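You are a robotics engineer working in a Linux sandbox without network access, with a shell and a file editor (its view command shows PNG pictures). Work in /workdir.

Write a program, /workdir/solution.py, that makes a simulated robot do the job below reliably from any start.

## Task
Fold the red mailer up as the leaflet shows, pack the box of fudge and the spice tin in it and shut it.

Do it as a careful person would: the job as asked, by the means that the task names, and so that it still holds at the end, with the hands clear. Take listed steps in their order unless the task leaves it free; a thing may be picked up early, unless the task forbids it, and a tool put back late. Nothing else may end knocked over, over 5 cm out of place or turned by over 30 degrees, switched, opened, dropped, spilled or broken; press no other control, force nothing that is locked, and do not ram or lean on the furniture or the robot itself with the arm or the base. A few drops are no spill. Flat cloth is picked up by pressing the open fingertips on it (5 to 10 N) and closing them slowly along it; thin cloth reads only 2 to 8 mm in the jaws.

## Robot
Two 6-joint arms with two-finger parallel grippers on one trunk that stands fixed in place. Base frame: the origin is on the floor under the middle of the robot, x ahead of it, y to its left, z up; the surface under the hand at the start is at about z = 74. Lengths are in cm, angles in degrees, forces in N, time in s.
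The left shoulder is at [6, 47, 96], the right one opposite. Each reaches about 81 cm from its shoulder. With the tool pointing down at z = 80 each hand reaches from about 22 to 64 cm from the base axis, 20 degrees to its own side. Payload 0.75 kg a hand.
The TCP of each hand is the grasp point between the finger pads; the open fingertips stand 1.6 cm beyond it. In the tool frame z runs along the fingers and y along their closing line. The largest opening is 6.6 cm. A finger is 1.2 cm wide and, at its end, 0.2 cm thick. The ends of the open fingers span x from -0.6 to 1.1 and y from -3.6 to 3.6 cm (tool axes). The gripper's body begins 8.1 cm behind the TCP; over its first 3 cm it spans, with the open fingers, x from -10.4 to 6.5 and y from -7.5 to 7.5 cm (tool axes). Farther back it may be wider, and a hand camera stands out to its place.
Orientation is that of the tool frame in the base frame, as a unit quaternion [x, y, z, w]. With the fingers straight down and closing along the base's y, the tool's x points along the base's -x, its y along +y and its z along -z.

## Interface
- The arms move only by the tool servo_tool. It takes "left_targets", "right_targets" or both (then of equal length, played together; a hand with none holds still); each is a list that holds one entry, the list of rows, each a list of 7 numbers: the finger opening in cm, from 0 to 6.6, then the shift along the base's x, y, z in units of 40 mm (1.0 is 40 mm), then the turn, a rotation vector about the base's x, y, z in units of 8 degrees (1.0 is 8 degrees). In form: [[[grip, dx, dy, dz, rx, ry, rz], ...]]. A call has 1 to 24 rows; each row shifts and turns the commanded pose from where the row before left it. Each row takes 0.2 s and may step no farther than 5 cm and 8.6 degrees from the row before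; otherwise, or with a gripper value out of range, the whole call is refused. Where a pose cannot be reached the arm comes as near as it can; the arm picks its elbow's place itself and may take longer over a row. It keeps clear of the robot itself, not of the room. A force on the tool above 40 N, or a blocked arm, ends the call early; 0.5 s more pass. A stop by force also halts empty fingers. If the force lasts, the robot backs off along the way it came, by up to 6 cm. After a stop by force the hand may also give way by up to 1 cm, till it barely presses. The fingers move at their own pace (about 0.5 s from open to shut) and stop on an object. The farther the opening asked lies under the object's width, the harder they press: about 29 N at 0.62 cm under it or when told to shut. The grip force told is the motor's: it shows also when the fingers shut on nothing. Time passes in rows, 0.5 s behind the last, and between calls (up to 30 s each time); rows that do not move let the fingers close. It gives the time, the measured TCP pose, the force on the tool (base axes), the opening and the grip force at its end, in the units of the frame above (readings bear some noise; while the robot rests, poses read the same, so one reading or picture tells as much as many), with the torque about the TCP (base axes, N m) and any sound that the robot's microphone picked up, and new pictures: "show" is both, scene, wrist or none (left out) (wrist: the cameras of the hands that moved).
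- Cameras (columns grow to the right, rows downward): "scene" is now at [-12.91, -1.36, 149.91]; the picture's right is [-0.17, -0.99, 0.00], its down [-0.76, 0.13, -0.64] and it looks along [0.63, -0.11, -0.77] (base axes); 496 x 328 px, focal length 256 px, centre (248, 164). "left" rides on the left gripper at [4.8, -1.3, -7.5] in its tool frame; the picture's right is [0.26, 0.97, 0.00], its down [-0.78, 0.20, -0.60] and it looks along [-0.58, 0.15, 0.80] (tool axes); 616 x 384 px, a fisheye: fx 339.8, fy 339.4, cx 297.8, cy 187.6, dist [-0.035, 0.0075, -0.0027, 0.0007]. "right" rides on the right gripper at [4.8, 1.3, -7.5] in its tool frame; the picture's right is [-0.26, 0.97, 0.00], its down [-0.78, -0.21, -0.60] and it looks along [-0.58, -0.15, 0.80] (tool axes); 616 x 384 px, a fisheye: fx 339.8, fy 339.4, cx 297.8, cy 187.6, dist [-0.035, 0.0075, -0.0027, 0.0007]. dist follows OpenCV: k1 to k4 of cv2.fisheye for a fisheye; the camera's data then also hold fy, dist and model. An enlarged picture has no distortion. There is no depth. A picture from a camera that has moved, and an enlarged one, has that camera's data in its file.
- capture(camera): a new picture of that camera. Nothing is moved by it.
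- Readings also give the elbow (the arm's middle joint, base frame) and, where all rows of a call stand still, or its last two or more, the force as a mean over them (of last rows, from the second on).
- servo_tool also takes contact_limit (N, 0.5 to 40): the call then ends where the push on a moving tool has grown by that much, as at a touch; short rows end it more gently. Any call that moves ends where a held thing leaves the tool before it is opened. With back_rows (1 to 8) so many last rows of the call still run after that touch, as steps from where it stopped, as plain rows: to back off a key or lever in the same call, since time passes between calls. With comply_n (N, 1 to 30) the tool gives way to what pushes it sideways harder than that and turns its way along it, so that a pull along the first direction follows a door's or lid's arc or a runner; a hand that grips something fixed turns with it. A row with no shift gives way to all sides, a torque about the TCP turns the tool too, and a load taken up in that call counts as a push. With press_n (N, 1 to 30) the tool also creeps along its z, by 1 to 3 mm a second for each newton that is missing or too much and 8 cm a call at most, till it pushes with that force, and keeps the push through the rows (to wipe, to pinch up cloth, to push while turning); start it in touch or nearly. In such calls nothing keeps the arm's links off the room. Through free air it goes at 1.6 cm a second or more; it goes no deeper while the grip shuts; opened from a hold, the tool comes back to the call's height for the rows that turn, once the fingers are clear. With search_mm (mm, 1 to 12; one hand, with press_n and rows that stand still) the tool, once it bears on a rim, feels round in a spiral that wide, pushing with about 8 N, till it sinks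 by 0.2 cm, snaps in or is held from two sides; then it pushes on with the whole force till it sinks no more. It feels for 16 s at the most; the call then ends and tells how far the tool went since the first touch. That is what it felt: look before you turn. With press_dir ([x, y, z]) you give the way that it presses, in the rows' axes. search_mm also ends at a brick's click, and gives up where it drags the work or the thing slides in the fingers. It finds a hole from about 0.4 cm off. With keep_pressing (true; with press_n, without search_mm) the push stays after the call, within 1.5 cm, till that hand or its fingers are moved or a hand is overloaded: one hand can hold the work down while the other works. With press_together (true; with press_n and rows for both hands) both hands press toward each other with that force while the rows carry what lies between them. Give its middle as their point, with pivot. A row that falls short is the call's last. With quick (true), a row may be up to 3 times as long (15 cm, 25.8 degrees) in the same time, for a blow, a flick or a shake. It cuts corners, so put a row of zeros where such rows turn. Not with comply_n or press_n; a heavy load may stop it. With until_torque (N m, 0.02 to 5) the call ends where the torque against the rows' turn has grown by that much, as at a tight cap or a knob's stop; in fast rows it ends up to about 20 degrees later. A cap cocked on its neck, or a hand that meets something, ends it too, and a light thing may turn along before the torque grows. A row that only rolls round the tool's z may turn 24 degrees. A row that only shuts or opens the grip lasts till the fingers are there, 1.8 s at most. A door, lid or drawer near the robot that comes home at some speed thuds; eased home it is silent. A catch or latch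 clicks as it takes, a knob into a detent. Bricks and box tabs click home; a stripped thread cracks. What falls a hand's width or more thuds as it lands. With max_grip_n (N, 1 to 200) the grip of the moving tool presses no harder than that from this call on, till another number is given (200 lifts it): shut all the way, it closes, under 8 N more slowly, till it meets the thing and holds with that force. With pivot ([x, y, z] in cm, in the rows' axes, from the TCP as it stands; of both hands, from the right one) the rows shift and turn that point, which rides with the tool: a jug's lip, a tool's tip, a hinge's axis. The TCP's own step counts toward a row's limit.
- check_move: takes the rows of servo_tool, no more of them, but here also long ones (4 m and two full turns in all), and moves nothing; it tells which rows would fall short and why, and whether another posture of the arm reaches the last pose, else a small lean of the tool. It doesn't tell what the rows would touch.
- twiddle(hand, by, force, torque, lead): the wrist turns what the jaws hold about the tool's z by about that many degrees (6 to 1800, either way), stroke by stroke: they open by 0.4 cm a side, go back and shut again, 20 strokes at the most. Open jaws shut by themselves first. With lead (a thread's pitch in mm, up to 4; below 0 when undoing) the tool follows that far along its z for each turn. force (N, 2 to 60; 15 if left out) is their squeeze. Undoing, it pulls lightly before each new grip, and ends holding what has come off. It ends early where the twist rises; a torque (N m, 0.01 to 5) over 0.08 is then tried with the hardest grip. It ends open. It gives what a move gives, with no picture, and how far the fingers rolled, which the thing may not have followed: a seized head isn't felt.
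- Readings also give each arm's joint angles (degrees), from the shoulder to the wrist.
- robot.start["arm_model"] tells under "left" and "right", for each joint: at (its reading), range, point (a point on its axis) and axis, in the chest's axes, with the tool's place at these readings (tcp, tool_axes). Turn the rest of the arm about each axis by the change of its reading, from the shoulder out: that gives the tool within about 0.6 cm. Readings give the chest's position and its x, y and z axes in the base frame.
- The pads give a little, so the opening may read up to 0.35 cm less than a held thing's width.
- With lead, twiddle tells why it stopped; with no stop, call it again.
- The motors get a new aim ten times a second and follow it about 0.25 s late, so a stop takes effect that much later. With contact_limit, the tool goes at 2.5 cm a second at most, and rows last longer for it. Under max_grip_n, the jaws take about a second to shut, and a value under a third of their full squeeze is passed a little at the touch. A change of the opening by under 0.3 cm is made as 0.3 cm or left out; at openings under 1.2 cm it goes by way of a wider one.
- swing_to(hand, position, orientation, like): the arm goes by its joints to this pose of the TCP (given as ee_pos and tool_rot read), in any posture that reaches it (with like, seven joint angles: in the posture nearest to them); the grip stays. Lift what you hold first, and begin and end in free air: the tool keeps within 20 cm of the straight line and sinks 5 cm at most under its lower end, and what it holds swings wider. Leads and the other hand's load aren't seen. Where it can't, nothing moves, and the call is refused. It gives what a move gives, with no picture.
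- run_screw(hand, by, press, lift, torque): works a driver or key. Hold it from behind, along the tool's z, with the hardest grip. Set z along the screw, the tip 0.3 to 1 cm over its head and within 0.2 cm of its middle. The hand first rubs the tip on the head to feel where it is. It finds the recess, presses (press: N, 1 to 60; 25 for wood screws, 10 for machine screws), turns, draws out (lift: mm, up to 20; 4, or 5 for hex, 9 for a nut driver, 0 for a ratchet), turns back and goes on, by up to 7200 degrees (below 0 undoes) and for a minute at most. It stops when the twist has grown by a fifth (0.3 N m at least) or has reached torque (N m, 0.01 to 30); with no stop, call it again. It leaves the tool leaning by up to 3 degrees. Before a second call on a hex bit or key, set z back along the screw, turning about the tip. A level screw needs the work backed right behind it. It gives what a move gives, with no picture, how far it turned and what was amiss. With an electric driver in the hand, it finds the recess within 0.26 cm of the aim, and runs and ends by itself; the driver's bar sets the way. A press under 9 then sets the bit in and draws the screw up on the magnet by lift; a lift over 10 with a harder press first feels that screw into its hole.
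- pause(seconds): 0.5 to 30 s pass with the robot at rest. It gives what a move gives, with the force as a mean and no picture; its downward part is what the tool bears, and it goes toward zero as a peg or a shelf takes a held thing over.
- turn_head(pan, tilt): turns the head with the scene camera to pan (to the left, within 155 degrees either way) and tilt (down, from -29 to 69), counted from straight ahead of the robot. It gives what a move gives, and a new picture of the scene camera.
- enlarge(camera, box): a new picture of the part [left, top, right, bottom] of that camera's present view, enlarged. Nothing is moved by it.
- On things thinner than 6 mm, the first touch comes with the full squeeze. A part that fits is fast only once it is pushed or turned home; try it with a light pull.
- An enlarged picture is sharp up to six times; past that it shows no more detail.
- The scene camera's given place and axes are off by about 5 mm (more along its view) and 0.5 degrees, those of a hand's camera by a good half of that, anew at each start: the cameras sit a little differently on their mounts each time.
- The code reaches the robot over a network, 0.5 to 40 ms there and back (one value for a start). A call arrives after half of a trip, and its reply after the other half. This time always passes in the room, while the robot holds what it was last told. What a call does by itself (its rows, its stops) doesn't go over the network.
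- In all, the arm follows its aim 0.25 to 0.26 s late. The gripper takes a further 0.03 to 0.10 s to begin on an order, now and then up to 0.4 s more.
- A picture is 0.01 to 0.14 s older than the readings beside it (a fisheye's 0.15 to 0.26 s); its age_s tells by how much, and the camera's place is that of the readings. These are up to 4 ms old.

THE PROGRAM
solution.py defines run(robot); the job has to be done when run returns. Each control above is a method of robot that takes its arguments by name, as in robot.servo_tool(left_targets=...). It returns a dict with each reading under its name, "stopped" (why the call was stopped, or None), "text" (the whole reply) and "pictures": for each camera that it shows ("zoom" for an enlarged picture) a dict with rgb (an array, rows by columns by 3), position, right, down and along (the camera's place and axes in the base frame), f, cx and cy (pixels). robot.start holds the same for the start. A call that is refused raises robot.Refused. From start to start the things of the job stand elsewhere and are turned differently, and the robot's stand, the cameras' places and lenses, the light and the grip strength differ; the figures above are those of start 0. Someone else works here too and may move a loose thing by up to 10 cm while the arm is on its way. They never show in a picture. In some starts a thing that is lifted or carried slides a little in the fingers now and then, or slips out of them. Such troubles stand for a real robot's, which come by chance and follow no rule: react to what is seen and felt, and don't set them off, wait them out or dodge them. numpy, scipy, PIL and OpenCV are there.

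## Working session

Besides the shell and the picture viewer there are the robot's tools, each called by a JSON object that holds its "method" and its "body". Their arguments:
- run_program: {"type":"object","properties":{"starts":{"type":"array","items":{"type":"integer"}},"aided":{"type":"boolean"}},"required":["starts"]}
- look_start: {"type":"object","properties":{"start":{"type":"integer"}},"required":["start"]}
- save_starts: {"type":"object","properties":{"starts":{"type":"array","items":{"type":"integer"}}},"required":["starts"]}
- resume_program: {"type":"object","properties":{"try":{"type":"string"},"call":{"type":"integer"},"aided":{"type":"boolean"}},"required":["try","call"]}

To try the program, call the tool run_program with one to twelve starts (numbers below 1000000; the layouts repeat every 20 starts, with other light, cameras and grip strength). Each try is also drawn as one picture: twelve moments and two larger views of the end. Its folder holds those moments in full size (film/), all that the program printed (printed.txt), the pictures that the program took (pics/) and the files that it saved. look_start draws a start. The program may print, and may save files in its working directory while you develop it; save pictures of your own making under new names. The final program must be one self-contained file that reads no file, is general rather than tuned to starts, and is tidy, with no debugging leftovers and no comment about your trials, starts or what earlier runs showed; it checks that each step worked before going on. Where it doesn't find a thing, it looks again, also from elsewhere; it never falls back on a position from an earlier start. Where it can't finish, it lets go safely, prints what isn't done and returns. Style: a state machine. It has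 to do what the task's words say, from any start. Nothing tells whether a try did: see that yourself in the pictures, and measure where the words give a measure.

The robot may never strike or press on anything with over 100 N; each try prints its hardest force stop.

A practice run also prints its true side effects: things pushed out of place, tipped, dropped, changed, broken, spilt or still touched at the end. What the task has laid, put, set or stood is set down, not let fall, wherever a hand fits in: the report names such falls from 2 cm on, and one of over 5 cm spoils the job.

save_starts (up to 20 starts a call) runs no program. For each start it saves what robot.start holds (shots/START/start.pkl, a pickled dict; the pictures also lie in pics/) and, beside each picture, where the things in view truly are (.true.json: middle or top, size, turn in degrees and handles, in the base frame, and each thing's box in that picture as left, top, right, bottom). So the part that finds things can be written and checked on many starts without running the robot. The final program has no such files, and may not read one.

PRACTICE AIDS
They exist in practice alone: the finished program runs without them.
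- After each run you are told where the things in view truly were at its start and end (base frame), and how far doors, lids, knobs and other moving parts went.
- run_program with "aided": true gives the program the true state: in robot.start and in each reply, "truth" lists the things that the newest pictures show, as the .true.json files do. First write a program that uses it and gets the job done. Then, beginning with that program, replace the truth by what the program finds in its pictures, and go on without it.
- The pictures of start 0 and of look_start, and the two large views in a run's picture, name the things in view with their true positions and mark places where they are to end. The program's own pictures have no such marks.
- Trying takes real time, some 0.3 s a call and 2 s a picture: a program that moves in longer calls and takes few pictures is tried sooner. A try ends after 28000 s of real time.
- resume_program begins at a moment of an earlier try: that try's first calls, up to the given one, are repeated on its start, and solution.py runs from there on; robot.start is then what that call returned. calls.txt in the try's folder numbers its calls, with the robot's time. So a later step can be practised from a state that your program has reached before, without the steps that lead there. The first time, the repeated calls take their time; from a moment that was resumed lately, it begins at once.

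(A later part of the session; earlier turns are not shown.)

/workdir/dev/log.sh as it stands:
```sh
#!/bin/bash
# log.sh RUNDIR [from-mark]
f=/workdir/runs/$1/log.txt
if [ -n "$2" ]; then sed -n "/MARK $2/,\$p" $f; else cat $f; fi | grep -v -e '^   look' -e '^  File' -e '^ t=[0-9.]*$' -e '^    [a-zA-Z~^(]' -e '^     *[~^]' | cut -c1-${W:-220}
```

```bash
cd /workdir; for s in 13 20; do W=230 dev/log.sh 028_start$s placed | grep -v -e "^      risen" -e "^sweep"; done
```

```text
#### MARK placed t 60.7 call 35
slipped t=86.9 | l (31.31 2.73 3.90) e(0.00 0.00 0.00) F(-0 -0 -2) g6.56 | r (40.47 1.55 0.51) e(0.59 0.09 -0.03) F(2 -2 24) g0.00 || M=(37.9, 5.8, 74.1, -90.0, 0)
let go t=89.1 | l (26.27 2.79 3.74) e(0.00 0.00 0.00) F(3 -4 -1) g6.56
lifted t=106.1 | l (31.25 2.55 5.54) e(0.00 0.00 0.00) F(-11 6 5) g6.60 | r (40.60 1.53 0.52) e(0.72 0.06 -0.03) F(4 0 23) g0.00 || M=(38.1, 5.9, 74.1, -91.0, 0) | front 51.1
let go t=108.1 | l (27.07 2.78 5.25) e(0.00 0.00 0.00) F(1 -4 -0) g6.56 | front 21.7
lifted t=120.2 | l (31.66 9.21 4.08) e(0.00 0.00 0.00) F(-4 -1 -4) g6.60 | front 53.9
led t=124.4 | l (38.93 9.04 3.89) e(-0.47 -0.06 0.05) F(-9 6 5) g6.60 | front 139.2 | front ear L -8.2 | front ear R -8.2
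held t=154.9 | l (39.17 8.97 3.75) e(-0.23 -0.13 -0.09) F(-5 4 5) g6.60 || M=(38.2, 5.9, 74.1, -91.0, 0) | front 141.7 | front ear L -13.9 | front ear R -13.9
front t=158.1 | l (32.94 9.15 10.00) e(0.00 0.00 0.00) F(-1 1 -2) g6.56 | front 84.4 | front ear L -0.8 | front ear R -0.8
#### MARK front t 159.2 call 105
{'L': (-1, 15), 'R': (-1, 15)}
wall held t=165.9 | l (31.86 11.89 3.16) e(-0.12 -0.02 0.01) F(-4 3 4) g0.18 | front 85.8
pinched t=179.8 | r (32.36 0.45 3.20) e(0.23 -0.23 0.05) F(-1 -6 1) g0.64 | front ear R 172.0
pinched t=195.2 | l (32.46 11.97 3.30) e(-0.04 0.01 0.14) F(-4 5 1) g0.62 || M=(38.5, 6.0, 74.2, -92.0, 0) | front ear L 172.0
carried t=197.8 | l (29.09 10.49 3.30) e(0.17 -0.05 0.15) F(2 -1 -2) g0.62 | r (29.36 -0.91 3.21) e(0.53 -0.18 0.05) F(5 2 1) g0.62 || M=(35.3, 4.6, 74.1, -90.0, 0)
front ear R t=200.8 | r (31.17 -0.78 9.52) e(0.00 0.00 0.00) F(-1 0 -2) g6.60 || M=(35.2, 4.6, 74.2, -91.0, 0) | front ear R 103.5
front ear L t=203.8 | l (31.16 10.65 9.88) e(0.00 0.00 0.00) F(-1 0 -3) g6.58 | r (31.13 -0.70 9.73) e(-0.03 0.08 0.21) F(0 1 -2) g6.60 || M=(35.0, 4.0, 74.2, -91.0, 0) | front 81.3 | front ear L 101.8
#### MARK front ears t 204.9 call 148
lifted t=242.4 | l (36.84 7.85 0.37) e(0.05 -0.01 -0.02) F(2 1 20) g0.00 | r (41.72 -6.37 3.54) e(0.00 0.00 0.00) F(-2 -7 1) g3.29 || M=(34.8, 4.1, 74.1, -90.0, 0) | back ear R 37.8 | front 84.3 | front ear L 104.2
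let go t=244.0 | r (41.55 -9.28 2.98) e(0.00 0.00 0.00) F(4 3 -2) g3.20 | back ear R 14.1
lifted t=258.0 | r (41.69 -4.20 4.42) e(0.00 0.00 0.00) F(-2 -3 -1) g3.22 || M=(34.9, 4.1, 74.1, -89.0, 0) | back ear R 69.8
led t=263.2 | r (41.66 1.13 1.59) e(0.14 -0.02 0.38) F(-2 -4 2) g3.20 | back ear R 168.3
held t=266.7 | back ear R 169.6
back ear R t=270.3 | r (41.51 -3.67 10.02) e(0.00 0.00 0.00) F(0 0 -2) g3.20 | back ear R 97.9
#### MARK ear R t 271.4 call 205
lifted t=316.2 | l (41.89 15.37 4.19) e(0.00 0.00 0.00) F(-1 8 4) g3.28 | r (35.40 2.18 0.51) e(0.05 0.01 0.03) F(-3 -6 25) g0.00 || M=(35.0, 4.6, 74.1, -90.0, 0) | back ear L 45.8 | front ear L 101.8
let go t=318.0 | l (41.72 18.61 4.17) e(0.00 0.00 0.00) F(4 -2 -1) g3.20 | back ear L 18.5
lifted t=332.4 | l (41.61 13.20 2.90) e(0.00 0.00 0.00) F(-3 3 -1) g3.22 | back ear L 68.6
led t=337.6 | l (41.65 8.27 1.42) e(0.07 -0.06 0.20) F(-5 7 5) g3.24 || M=(35.0, 4.7, 74.1, -90.0, 0) | back ear L 172.0
held t=341.2
back ear L t=344.7 | l (41.62 13.08 9.98) e(0.00 0.00 0.00) F(0 0 -2) g3.20 | back ear L 99.9
#### MARK ear L t 345.9 call 262
ear pinched t=362.4 | l (30.80 31.73 19.85) e(-0.18 0.20 -0.02) F(2 -1 -1) g3.20 | r (43.35 -4.23 1.87) e(-0.22 -0.10 -0.67) F(5 6 -0) g0.18 || M=(34.6, 4.0, 74.2, -90.0, 0) | back ear R 90.0
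back wall t=366.0 | r (41.37 -4.35 4.14) e(0.06 -0.20 -0.32) F(3 3 1) g0.18 || M=(34.4, 3.9, 74.3, -90.0, 1) | back 35.6
ear pinched t=380.0 | l (40.88 12.76 4.13) e(0.02 0.04 -0.34) F(4 -4 1) g0.18 | r (41.27 -4.26 4.42) e(-0.06 -0.11 -0.04) F(2 1 0) g0.18 || M=(34.2, 4.0, 74.4, -90.0, 3) | back 34.0 | back ear L 89.8
handed t=383.2 | r (41.18 -4.38 13.33) e(0.00 0.00 0.00) F(0 -1 -2) g2.38 || M=(34.3, 4.0, 74.4, -90.0, 3)
back wall t=393.3 | l (36.91 12.81 3.94) e(0.06 0.10 -0.28) F(1 1 1) g0.18 | r (32.97 -7.81 13.28) e(-0.06 -0.05 0.02) F(2 3 -1) g2.68 || M=(33.6, 4.1, 74.2, -89.0, 0) | back 86.6 | back ear L 88.7
straddling t=398.8 | r (34.77 -4.29 0.80) e(0.00 0.00 0.00) F(-0 -0 2) g1.24 || M=(33.6, 4.1, 74.1, -89.0, 0) | front ear R 100.2
clamped t=404.0 | r (34.95 -4.15 0.54) e(0.00 0.00 0.00) F(-8 -9 19) g0.20 || M=(33.6, 4.1, 74.1, -88.0, 0) | back ear R 92.9 | front ear R 93.9
#### MARK back t 405.1 call 298
released t=408.4 | l (36.87 13.03 13.66) e(0.00 0.00 0.00) F(0 0 -2) g2.38 | r (35.07 -3.97 0.53) e(0.12 0.15 -0.01) F(-4 -7 19) g0.19 || M=(33.5, 4.2, 74.2, -87.0, 0) | back 87.2 | back ear L 88.1
lifted t=427.9 | l (31.54 21.96 5.49) e(0.00 0.00 0.00) F(-4 6 4) g4.67 || M=(33.5, 4.2, 74.1, -86.0, 0) | inner L 39.1 | top L 12.6
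let go t=429.8 | l (31.29 26.06 5.80) e(0.00 0.00 0.00) F(2 -2 -2) g4.58 || M=(33.5, 4.2, 74.2, -86.0, 0) | inner L 14.1 | top L -1.2
lifted t=445.2 | l (31.68 20.84 4.78) e(0.00 0.00 0.00) F(-0 4 -2) g4.61 | r (35.20 -3.92 0.53) e(0.25 0.21 -0.01) F(-3 -5 18) g0.19 || M=(33.5, 4.3, 74.1, -86.0, 0) | inner L 42.9 | outer L 4.8 | top L 13.3
led t=447.4 | l (31.74 18.46 6.09) e(0.14 0.24 -0.02) F(-1 5 1) g4.61 || M=(33.5, 4.3, 74.2, -86.0, 0) | inner L 61.0 | outer L 10.3 | top L 14.0
inner wall pinched t=449.8 | l (31.52 20.26 4.22) e(0.35 0.08 0.55) F(1 3 7) g0.20 | inner L 91.6 | outer L -0.1 | top L 0.1
drawn t=451.9 | l (31.44 19.94 6.42) e(0.23 0.50 -0.17) F(0 5 -3) g0.19 || M=(33.5, 4.3, 74.2, -85.0, 0) | inner L 69.5 | outer L 16.6 | top L 5.4
drawn t=453.9 | l (31.64 17.84 9.18) e(0.25 0.75 -0.01) F(-3 11 6) g0.26 || M=(33.5, 4.3, 74.1, -85.0, 0) | inner L 48.7 | outer L 43.8 | top L 4.4
drawn t=455.9 | l (32.06 13.36 11.41) e(0.38 -0.22 1.08) F(-1 4 12) g0.20 | back ear L 89.4 | inner L 5.4 | outer L 89.2 | top L -4.3
side raised t=468.3 | l (31.52 17.11 14.35) e(0.00 0.00 0.00) F(-0 -1 -1) g5.10 || M=(33.5, 4.3, 74.2, -85.0, 0) | inner L 29.3 | outer L 50.3 | top L 1.0
#### MARK side L t 469.4 call 358
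behind the side wall t=474.6 | l (29.51 24.41 8.55) e(0.00 0.00 0.00) F(-1 2 -0) g6.60
upright t=477.6 | l (31.08 14.21 10.31) e(-0.07 0.05 -0.01) F(-2 3 -0) g6.59 | inner L 40.2 | outer L 84.9 | top L 3.3
over t=479.0 | l (31.58 12.68 9.42) e(0.02 -0.03 0.07) F(-2 2 2) g6.59 | inner L 50.6 | outer L 88.7 | top L 5.2
over t=481.2 | l (31.98 11.13 6.36) e(-0.02 -0.14 0.15) F(0 1 3) g6.59 || M=(33.5, 4.3, 74.1, -85.0, 0) | inner L 80.9 | outer L 90.4 | top L 11.2
down t=483.4 | l (31.93 11.25 3.69) e(0.04 -0.13 0.22) F(-1 2 2) g4.49 | r (35.28 -3.82 0.55) e(0.32 0.30 -0.00) F(-3 -4 21) g0.19 | back ear L 90.7 | front ear L 97.9 | inner L 119.8 | outer L 89.8
   [servo_tool t=485.6 rows=7] l tips=[31.79 12.34 76.49] F=[-1.3  2.7  3.5] g=2.05 
      >> stopped in row 7 (left hand): the held thing left the tool; the commanded pose is now the measured one
down t=486.6 | l (31.81 12.33 2.57) e(0.08 -0.24 0.29) F(2 -2 -2) g2.06 || M=(33.5, 4.3, 74.2, -85.0, 0) | back ear L 90.0 | front ear L 89.9 | inner L 127.7 | top L 36.1
   [servo_tool t=488.0 rows=3] l tips=[31.83 12.77 76.16] F=[ 1.  -1.4  0.2] g=1.54 
      >> stopped in row 3 (left hand): the held thing left the tool; the commanded pose is now the measured one
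deep t=489.6 | l (32.00 12.65 2.25) e(0.29 -0.24 0.65) F(-3 5 5) g1.42 || M=(33.6, 4.3, 74.1, -85.0, 0) | inner L 123.8 | outer L 90.4 | top L 48.8
rolled t=491.6 | l (32.09 12.92 2.21) e(0.38 0.01 0.61) F(-2 8 9) g0.80 || M=(33.6, 4.3, 74.1, -86.0, 0) | inner L 121.5 | top L 58.0
#### MARK roll L t 492.7 call 381
held t=495.6 || M=(33.7, 4.3, 74.1, -86.0, 0) | inner L 120.4 | top L 59.1
released t=499.2 | l (32.34 12.40 2.15) e(0.19 -0.47 -0.05) F(-3 7 18) g0.82 | r (34.93 -3.85 12.36) e(0.00 0.00 0.00) F(0 0 -2) g2.39 || M=(33.8, 3.8, 74.2, -86.0, 0)
lifted t=520.4 | l (32.50 12.29 2.15) e(0.34 -0.57 -0.05) F(-3 6 18) g0.82 | r (34.26 -12.67 5.51) e(0.00 0.00 0.00) F(-2 -4 -0) g4.62 || M=(34.0, 3.7, 74.1, -86.0, 0) | inner L 119.4 | inner R 47.2 | outer R 2.6 | top L 60.2 | to
let go t=522.6 | r (34.58 -17.57 5.57) e(0.00 0.00 0.00) F(2 2 -2) g4.58 || M=(34.0, 3.6, 74.2, -86.0, 0) | inner R 20.1 | outer R -0.8 | top R 0.3
lifted t=534.9 | l (32.59 12.17 2.13) e(0.43 -0.68 -0.07) F(-2 7 18) g0.82 | r (34.27 -12.38 4.68) e(0.00 0.00 0.00) F(0 -3 -1) g4.62 || M=(34.1, 3.6, 74.1, -86.0, 0) | back 86.4 | inner R 51.3 | outer R 1.7 | top R 12.5
led t=537.1 | r (34.27 -10.01 6.13) e(0.10 -0.17 0.02) F(-2 -5 2) g4.62 || M=(34.1, 3.5, 74.2, -86.0, 0) | inner R 65.0 | outer R 11.0 | top R 13.6
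inner wall pinched t=539.5 | r (34.44 -12.07 4.27) e(0.40 -0.23 0.60) F(1 -2 8) g0.22 || M=(34.1, 3.6, 74.2, -86.0, 0) | inner R 93.4 | outer R -0.2 | top R 0.2
drawn t=541.7 | r (34.28 -11.81 6.17) e(0.32 -0.70 -0.42) F(1 -6 -2) g0.19 | inner R 73.8 | outer R 14.4 | top R 5.2
drawn t=543.6 | r (34.16 -9.65 9.12) e(0.36 -0.89 -0.07) F(-4 -12 7) g0.29 || M=(34.1, 3.6, 74.1, -86.0, 0) | inner R 52.2 | outer R 42.6 | top R 4.4
drawn t=545.6 | r (33.86 -5.06 11.45) e(0.27 0.18 1.12) F(-4 -6 9) g0.19 | back ear R 93.7 | inner R 4.1 | outer R 90.6 | top R -3.5
side raised t=558.1 | r (33.75 -8.86 14.07) e(0.00 0.00 0.00) F(0 1 -3) g5.05 || M=(34.1, 3.5, 74.2, -86.0, 0) | back 85.7 | front ear R 96.2 | inner L 118.6 | inner R 30.3 | top L 61.0 | top R 0.6
#### MARK side R t 559.2 call 442
behind the side wall t=564.0 | r (34.44 -8.82 11.86) e(0.00 0.00 0.00) F(-2 -3 0) g6.55 | outer R 50.6
upright t=565.0 | r (34.21 -6.33 10.33) e(0.10 -0.05 0.04) F(-1 -3 1) g6.56 | back ear R 97.8 | inner R 32.1 | outer R 56.2 | top R 1.5
over t=566.4 | r (34.24 -4.81 9.36) e(0.03 0.01 0.04) F(-2 -3 2) g6.56 || M=(34.2, 3.5, 74.2, -86.0, 0) | inner R 35.7 | outer R 66.0 | top R 2.3
over t=568.5 | r (34.39 -3.26 6.28) e(0.07 0.12 0.07) F(0 -2 2) g6.56 | inner R 30.6 | outer R 79.8 | top R 1.4
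down t=570.7 | l (32.64 12.05 2.11) e(0.48 -0.79 -0.09) F(-2 5 17) g0.82 | r (34.58 -3.50 3.90) e(0.33 0.02 0.42) F(-3 -7 7) g4.55 || M=(34.2, 3.4, 74.1, -86.0, 0) | inner R 39.3 | outer R 84.2 | top R 0.2
down t=572.7 | r (34.80 -4.28 3.40) e(0.45 0.40 1.11) F(-4 -6 11) g3.85 | inner R 55.6 | outer R 79.6 | top R -0.6
deep t=573.9
rolled t=575.9 | back 85.1
#### MARK roll R t 577.0 call 463
#### MARK placed t 63.9 call 36
slipped t=89.0 | l (29.93 2.60 2.01) e(0.00 0.00 0.00) F(-12 1 -4) g6.60 | r (41.46 1.59 0.51) e(0.79 -0.00 -0.03) F(3 -0 23) g0.00 || M=(37.8, 6.8, 74.1, -90.0, 0) | front 10.3
let go t=90.5 | l (26.84 2.75 1.57) e(0.00 0.00 0.00) F(2 -3 -3) g6.60 | front 0.1
slipped t=105.6 | l (33.31 2.84 4.57) e(0.00 0.00 0.00) F(-1 1 -2) g6.60 | r (41.60 1.56 0.53) e(0.91 -0.03 -0.01) F(0 -2 25) g0.00 || M=(38.2, 6.9, 74.1, -92.0, 0) | front 6.0
let go t=107.8 | l (27.96 3.07 4.63) e(0.00 0.00 0.00) F(1 -4 -1) g6.60
lifted t=122.5 | l (31.75 2.56 4.20) e(0.00 0.00 0.00) F(-12 5 2) g6.60 | front 40.0
let go t=124.3 | l (28.04 2.96 4.09) e(0.00 0.00 0.00) F(1 -3 -1) g6.60 | front 15.9
lifted t=137.9 | l (32.88 9.31 4.22) e(0.00 0.00 0.00) F(-5 2 -3) g6.60 | front 52.1
led t=142.0 | l (40.33 8.98 3.98) e(-0.27 -0.18 0.14) F(-7 5 7) g6.60 | front 140.0 | front ear L -9.7 | front ear R -9.7
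held t=172.6 | l (40.49 8.96 3.82) e(-0.11 -0.20 -0.03) F(-6 4 6) g6.60 || M=(38.3, 6.9, 74.1, -92.0, 0) | front 142.5 | front ear L -16.9 | front ear R -16.9
front t=175.6 | l (34.14 9.17 10.04) e(0.00 0.00 0.00) F(0 0 -2) g6.60 | front 84.9 | front ear L -5.4 | front ear R -5.4
#### MARK front t 176.7 call 124
{'L': (-1, 15), 'R': (-1, 15)}
wall held t=182.8 | l (33.30 12.13 3.00) e(0.08 -0.02 -0.15) F(-2 3 2) g0.20 || M=(38.2, 6.9, 74.1, -92.0, 0)
pinched t=196.6 | r (32.91 0.66 3.11) e(0.07 -0.23 -0.04) F(-1 -5 0) g0.61 || M=(38.4, 6.9, 74.2, -92.0, 0) | front ear R 172.0
pinched t=211.0 | l (33.64 12.19 3.19) e(-0.00 0.02 0.04) F(-3 3 1) g0.65 || M=(38.4, 7.1, 74.2, -92.0, 0) | front ear L 172.0
carried t=213.8 | l (29.19 10.59 3.20) e(0.03 0.10 0.04) F(2 -2 -1) g0.61 | r (28.98 -0.81 3.10) e(0.17 -0.02 -0.05) F(3 3 2) g0.61 || M=(34.2, 5.6, 74.2, -90.0, 0)
front ear R t=216.6 | r (31.03 -0.73 9.56) e(0.00 0.00 0.00) F(0 -0 -2) g6.60 || M=(34.1, 5.6, 74.2, -90.0, 0) | front ear R 103.5
front ear L t=219.4 | l (31.02 10.47 9.95) e(0.00 0.00 0.00) F(-1 -0 -1) g6.60 | r (31.06 -0.70 9.71) e(0.03 0.03 0.15) F(1 1 -1) g6.60 || M=(33.9, 5.1, 74.2, -89.0, 0) | front 82.0 | front ear L 101.8
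#### MARK front ears t 220.5 call 167
lifted t=257.5 | l (36.78 8.36 0.56) e(0.10 0.00 0.00) F(-2 4 24) g0.00 | r (41.49 -5.71 4.08) e(0.00 0.00 0.00) F(-0 -6 2) g3.30 || M=(33.7, 5.1, 74.1, -88.0, 0) | back ear R 45.2 | front 84.7 | front ear L 103.2
let go t=259.2 | r (41.51 -9.14 3.67) e(0.00 0.00 0.00) F(3 4 -2) g3.20 | back ear R 18.1
lifted t=268.6 | r (41.46 -4.66 2.91) e(0.00 0.00 0.00) F(-3 -4 -0) g3.23 | back ear R 55.7
led t=273.7 | r (41.46 1.47 1.40) e(0.12 0.15 0.18) F(-3 -4 3) g3.20 | back ear R 171.7
held t=277.3
back ear R t=280.7 | r (41.41 -3.50 9.99) e(0.00 0.00 0.00) F(-1 0 -2) g3.20 | back ear R 99.6
#### MARK ear R t 281.8 call 219
lifted t=326.7 | l (41.20 15.31 4.43) e(0.00 0.00 0.00) F(1 6 2) g3.30 | r (35.25 2.32 0.58) e(0.03 -0.02 -0.00) F(-3 -5 23) g0.00 || M=(33.8, 5.6, 74.1, -89.0, 0) | back ear L 49.1 | front ear L 101.8
let go t=328.4 | l (40.85 18.80 4.45) e(0.00 0.00 0.00) F(4 -2 -3) g3.20 | back ear L 20.4
lifted t=338.7 | l (41.17 12.94 3.40) e(0.00 0.00 0.00) F(-2 3 -2) g3.23 || M=(33.8, 5.7, 74.1, -89.0, 0) | back ear L 78.8
led t=343.9 | l (41.44 8.52 1.56) e(0.10 0.00 0.35) F(-7 9 8) g3.30 | back ear L 172.0
held t=347.4
back ear L t=350.9 | l (41.36 13.23 10.17) e(0.00 0.00 0.00) F(-1 0 -3) g3.20 | back ear L 99.9
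#### MARK ear L t 352.0 call 273
ear pinched t=368.7 | l (30.65 31.85 19.70) e(-0.21 0.22 0.04) F(0 -1 -1) g3.20 | r (43.19 -3.84 2.03) e(-0.06 0.09 -0.52) F(5 6 -0) g0.20 || M=(33.3, 5.0, 74.2, -88.0, 0) | back ear R 89.6
back wall t=372.4 | r (41.12 -3.91 4.13) e(0.12 0.06 -0.33) F(2 3 0) g0.20 || M=(32.0, 5.0, 74.6, -89.0, 5) | back 12.1
ear pinched t=386.2 | l (40.09 13.21 4.20) e(0.10 0.12 -0.27) F(4 -3 -0) g0.20 | r (41.12 -4.06 4.32) e(0.11 -0.09 -0.15) F(2 2 -2) g0.20 || M=(32.0, 4.9, 74.7, -89.0, 6) | back 10.5 | back ear L 90.3
handed t=389.2 | r (41.26 -3.95 13.36) e(0.00 0.00 0.00) F(-0 -0 -2) g2.41 || M=(31.9, 4.9, 74.8, -89.0, 6) | back 9.4
back wall t=399.4 | l (36.02 12.95 4.02) e(0.05 -0.07 -0.21) F(1 -2 2) g0.20 | r (31.93 -7.29 13.41) e(-0.12 0.00 0.06) F(1 4 -1) g2.69 || M=(27.5, 4.8, 74.7, -88.0, 6) | back 8.1
straddling t=404.8 | l (35.91 13.04 3.86) e(-0.06 0.01 -0.36) F(1 0 1) g0.20 | r (32.63 -4.70 1.13) e(0.00 0.00 0.00) F(-1 -1 3) g1.16 || M=(27.3, 4.8, 74.7, -88.0, 3) | back 9.7 | back ear L 88.3 | back ear R 88.2 | outer R 1.6
   [servo_tool t=405.5 rows=6] r tips=[32.64 -4.68 75.09] F=[-0.5 -0.4  3.6] g=1.16 
      >> right hand out of reach, approached as far as the arm can: row 1 (row 1: the arm would meet the robot's body; short by 0.0 cm and 0.0 degrees)
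   [servo_tool t=406.6 rows=10] r tips=[32.69 -4.58 74.95] F=[-0.7  0.   2.4] g=0.0 
      >> right hand out of reach, approached as far as the arm can: row 2 (row 2: the arm would meet the robot's body; short by 0.0 cm and 0.0 degrees)
clamped t=406.6 | r (32.69 -4.58 0.95) e(0.00 0.00 0.00) F(-1 0 2) g0.00 | back ear R 84.5 | outer R 2.3
   [pause t=407.4 rows=0] 
      >> stopped (right hand): the arm was blocked (arm near the robot's body); the commanded pose is now the measured one
#### MARK back t 407.4 call 309
   [servo_tool t=408.0 rows=5] l tips=[35.88 13.07 77.82] F=[ 0.8  0.1 -1. ] g=0.2 
      >> stopped in row 1 (right hand): the arm was blocked (arm near the robot's body); the commanded pose is now the measured one
Traceback (most recent call last):
<run_path>.Trouble: stopped in row 1 (right hand): the arm was blocked (arm near the robot's body); the commanded pose is now the measured one
```

```bash
cd /workdir; sed -n 274,296p runs/028_start20/calls.txt | tr '\n' ';'; ls runs/028_start20/pics | grep png | tail -14 | tr '\n' ' '; ls runs/028_start13/pics | grep png | tail -75 | tr '\n' ' '
```

```text
274 355.5 s servo_tool;275 357.0 s servo_tool;276 357.1 s enlarge;277 360.5 s servo_tool;278 363.8 s servo_tool;279 365.3 s servo_tool;280 366.6 s servo_tool;281 368.7 s servo_tool;282 368.7 s enlarge;283 372.4 s servo_tool;284 372.4 s enlarge;285 372.4 s enlarge;286 377.0 s servo_tool;287 381.5 s servo_tool;288 382.9 s servo_tool;289 384.1 s servo_tool;290 386.2 s servo_tool;291 386.2 s enlarge;292 387.7 s servo_tool;293 389.2 s servo_tool;294 389.2 s enlarge;295 392.7 s servo_tool;296 395.9 s servo_tool;304_zoom.png 305_left.png 306_zoom.png 310_zoom.png 317_zoom.png 319_zoom.png 320_zoom.png 327_zoom.png 330_zoom.png 334_zoom.png 335_zoom.png 340_zoom.png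 344_zoom.png 345_right.png 245_zoom.png 249_zoom.png 250_left.png 265_zoom.png 267_zoom.png 269_zoom.png 270_left.png 285_zoom.png 287_zoom.png 289_zoom.png 293_zoom.png 294_left.png 295_zoom.png 299_zoom.png 306_zoom.png 308_zoom.png 309_zoom.png 315_zoom.png 319_zoom.png 323_zoom.png 324_zoom.png 329_zoom.png 333_zoom.png 334_right.png 338_zoom.png 339_zoom.png 343_zoom.png 344_left.png 360_zoom.png 362_zoom.png 364_zoom.png 365_left.png 380_zoom.png 382_zoom.png 385_zoom.png 387_zoom.png 389_zoom.png 391_zoom.png 395_zoom.png 396_zoom.png 403_zoom.png 405_zoom.png 407_zoom.png 409_zoom.png 411_zoom.png 414_zoom.png 417_zoom.png 419_zoom.png 420_left.png 423_zoom.png 427_zoom.png 428_zoom.png 432_zoom.png 433_right.png 450_zoom.png 452_zoom.png 454_zoom.png 455_right.png 468_zoom.png 470_zoom.png 472_zoom.png 474_zoom.png 476_zoom.png 478_zoom.png 483_zoom.png 484_zoom.png 490_zoom.png 492_zoom.png 494_zoom.png 496_zoom.png 498_zoom.png 500_zoom.png 502_zoom.png 504_zoom.png 505_right.png 
```

```bash
cd /workdir && ls && wc -l src/*.py dev/*.py && cat dev/e10.py
```

```text
__pycache__
dev
geo0.py
pics
runs
shots
solution.py
src
start0
   217 src/a_core.py
   225 src/b_arms.py
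   132 src/c_model.py
   189 src/d_calib.py
    61 src/e_eyes.py
   381 src/h_moves.py
    28 dev/aid.py
    42 dev/aid2.py
    48 dev/cal1.py
    46 dev/cal2.py
     9 dev/cal3.py
    11 dev/cal4.py
    28 dev/e1.py
    44 dev/e10.py
     6 dev/e11.py
    23 dev/e12.py
    37 dev/e13.py
    17 dev/e14.py
    37 dev/e15.py
    24 dev/e2.py
    20 dev/e3.py
    22 dev/e4.py
    38 dev/e5.py
    31 dev/e6.py
    35 dev/e7.py
    29 dev/e8.py
    55 dev/e9.py
    67 dev/fake.py
     5 dev/fit1.py
    38 dev/fit2.py
    44 dev/fit3.py
    20 dev/gr.py
    34 dev/kin.py
    83 dev/lib0.py
    62 dev/model.py
    12 dev/mont.py
     6 dev/off.py
    20 dev/rect.py
    17 dev/top.py
    17 dev/views.py
    19 dev/watchdog.py
  2279 total

WALL=3500; VERBOSE=0
LEAN=18
def place(J):
    for k in range(3):
        m=J.mailer
        if np.hypot(m.x-WORK_PLACE[0],m.y-WORK_PLACE[1])<1.0 and abs(wrap(m.yaw-WORK_PLACE[2]))<4: break
        J.slide_blank(Mailer(*WORK_PLACE)); J.withdraw(*HANDS); J.note('slid')
        t=J.T['red mailer']; J.mailer=Mailer(*t['centre'][:2],t['yaw']); J.look(slack=1.2)
def front(J):
    J.hold_base('right',(4.5,3.3),J.frame((28,0),(0,1),(-1,0))); J.look()
    J.pry('left',Fold('front',(3.5,-5.4),(0,-1),6.5,(1,0),(-8,-9),OPEN,12.5))
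    J.crease('left',Fold('front',(-2.8,-5.4),(0,-1),6.5,(1,0),(-10,-7),OPEN,9),142,30); J.note('front',['left']); J.look()
def ear(J,side):
    s=SIDES[side]; hand=HAND_OF[side]
    J.crease(hand,Fold('back ear '+side,(s*8.48,7.2),(s,0),4.97,(0,-1),(13*s,0),3.2,8),171,3); J.note('back ear '+side,[hand]); J.look()
def front_ears(J):
    P=J.plan_front_ears(); print(P)
    J.pinch_front_wall('L',P['L']); J.note('wall held'); J.rise('right'); J.look()
    J.fold_front_ear('R',P['R'])
    J.release_front_wall('L',P['L']); J.look()
    J.fold_front_ear('L',P['L'])
    J.look(); J.carry(HANDS,Mailer(34.5,5.0,-90)); J.note('carried'); J.release_front_wall('R',P['R']); J.note('front ear R'); J.release_front_wall('L',P['L']); J.note('front ear L'); J.look(slack=1.2)
def swap(J,*a):
    J.withdraw(*HANDS); J.hold_base(*a); J.look()
def back(J):
    J.withdraw('left'); J.rise('right'); J.look(); J.pinch_back_ear('R',0,2); J.turn_back_wall('R',0,37,2); J.look()
    J.pinch_back_ear('L',37,20); J.let_go('right'); J.note('handed')
    J.travel({'right':tips_at(J.mailer.at(12,-1,13),J.frame((5,-18),(1,0),(0,1)),2.6)}); J.turn_back_wall('L',37,88,20); J.look()
    J.clamp_ears('R'); J.note('clamped',['right'])
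def side(J,side):
    h=HAND_OF[side]
    J.let_go(h); J.note('released')
    J.look(); J.raise_side(side); J.look()
def side2(J):
    J.rig.press('left',16,-UP,rows=12,keep_pressing=True); J.note('held'); side(J,'R')
STEPS=[('placed',place),('front',front),('front ears',front_ears),
  ('ear R',lambda J:(swap(J,'left',(-4.0,2.0),J.frame((-14,-10),(1,0),(0,1))),ear(J,'R'))),
  ('ear L',lambda J:(swap(J,'right',(2.9,0.7),J.frame((11,-15),(1,0),(0,1))),ear(J,'L'))),('back',back),
  ('side L',lambda J:side(J,'L')),('roll L',lambda J:J.roll_side('L')),('side R',side2),('roll R',lambda J:J.roll_side('R'))]
def run(robot):
    rig,J=begin(robot)
    for k in range(getattr(J,'done',0),len(STEPS)):
        STEPS[k][1](J); J.done=k+1; mark(J,STEPS[k][0])
```

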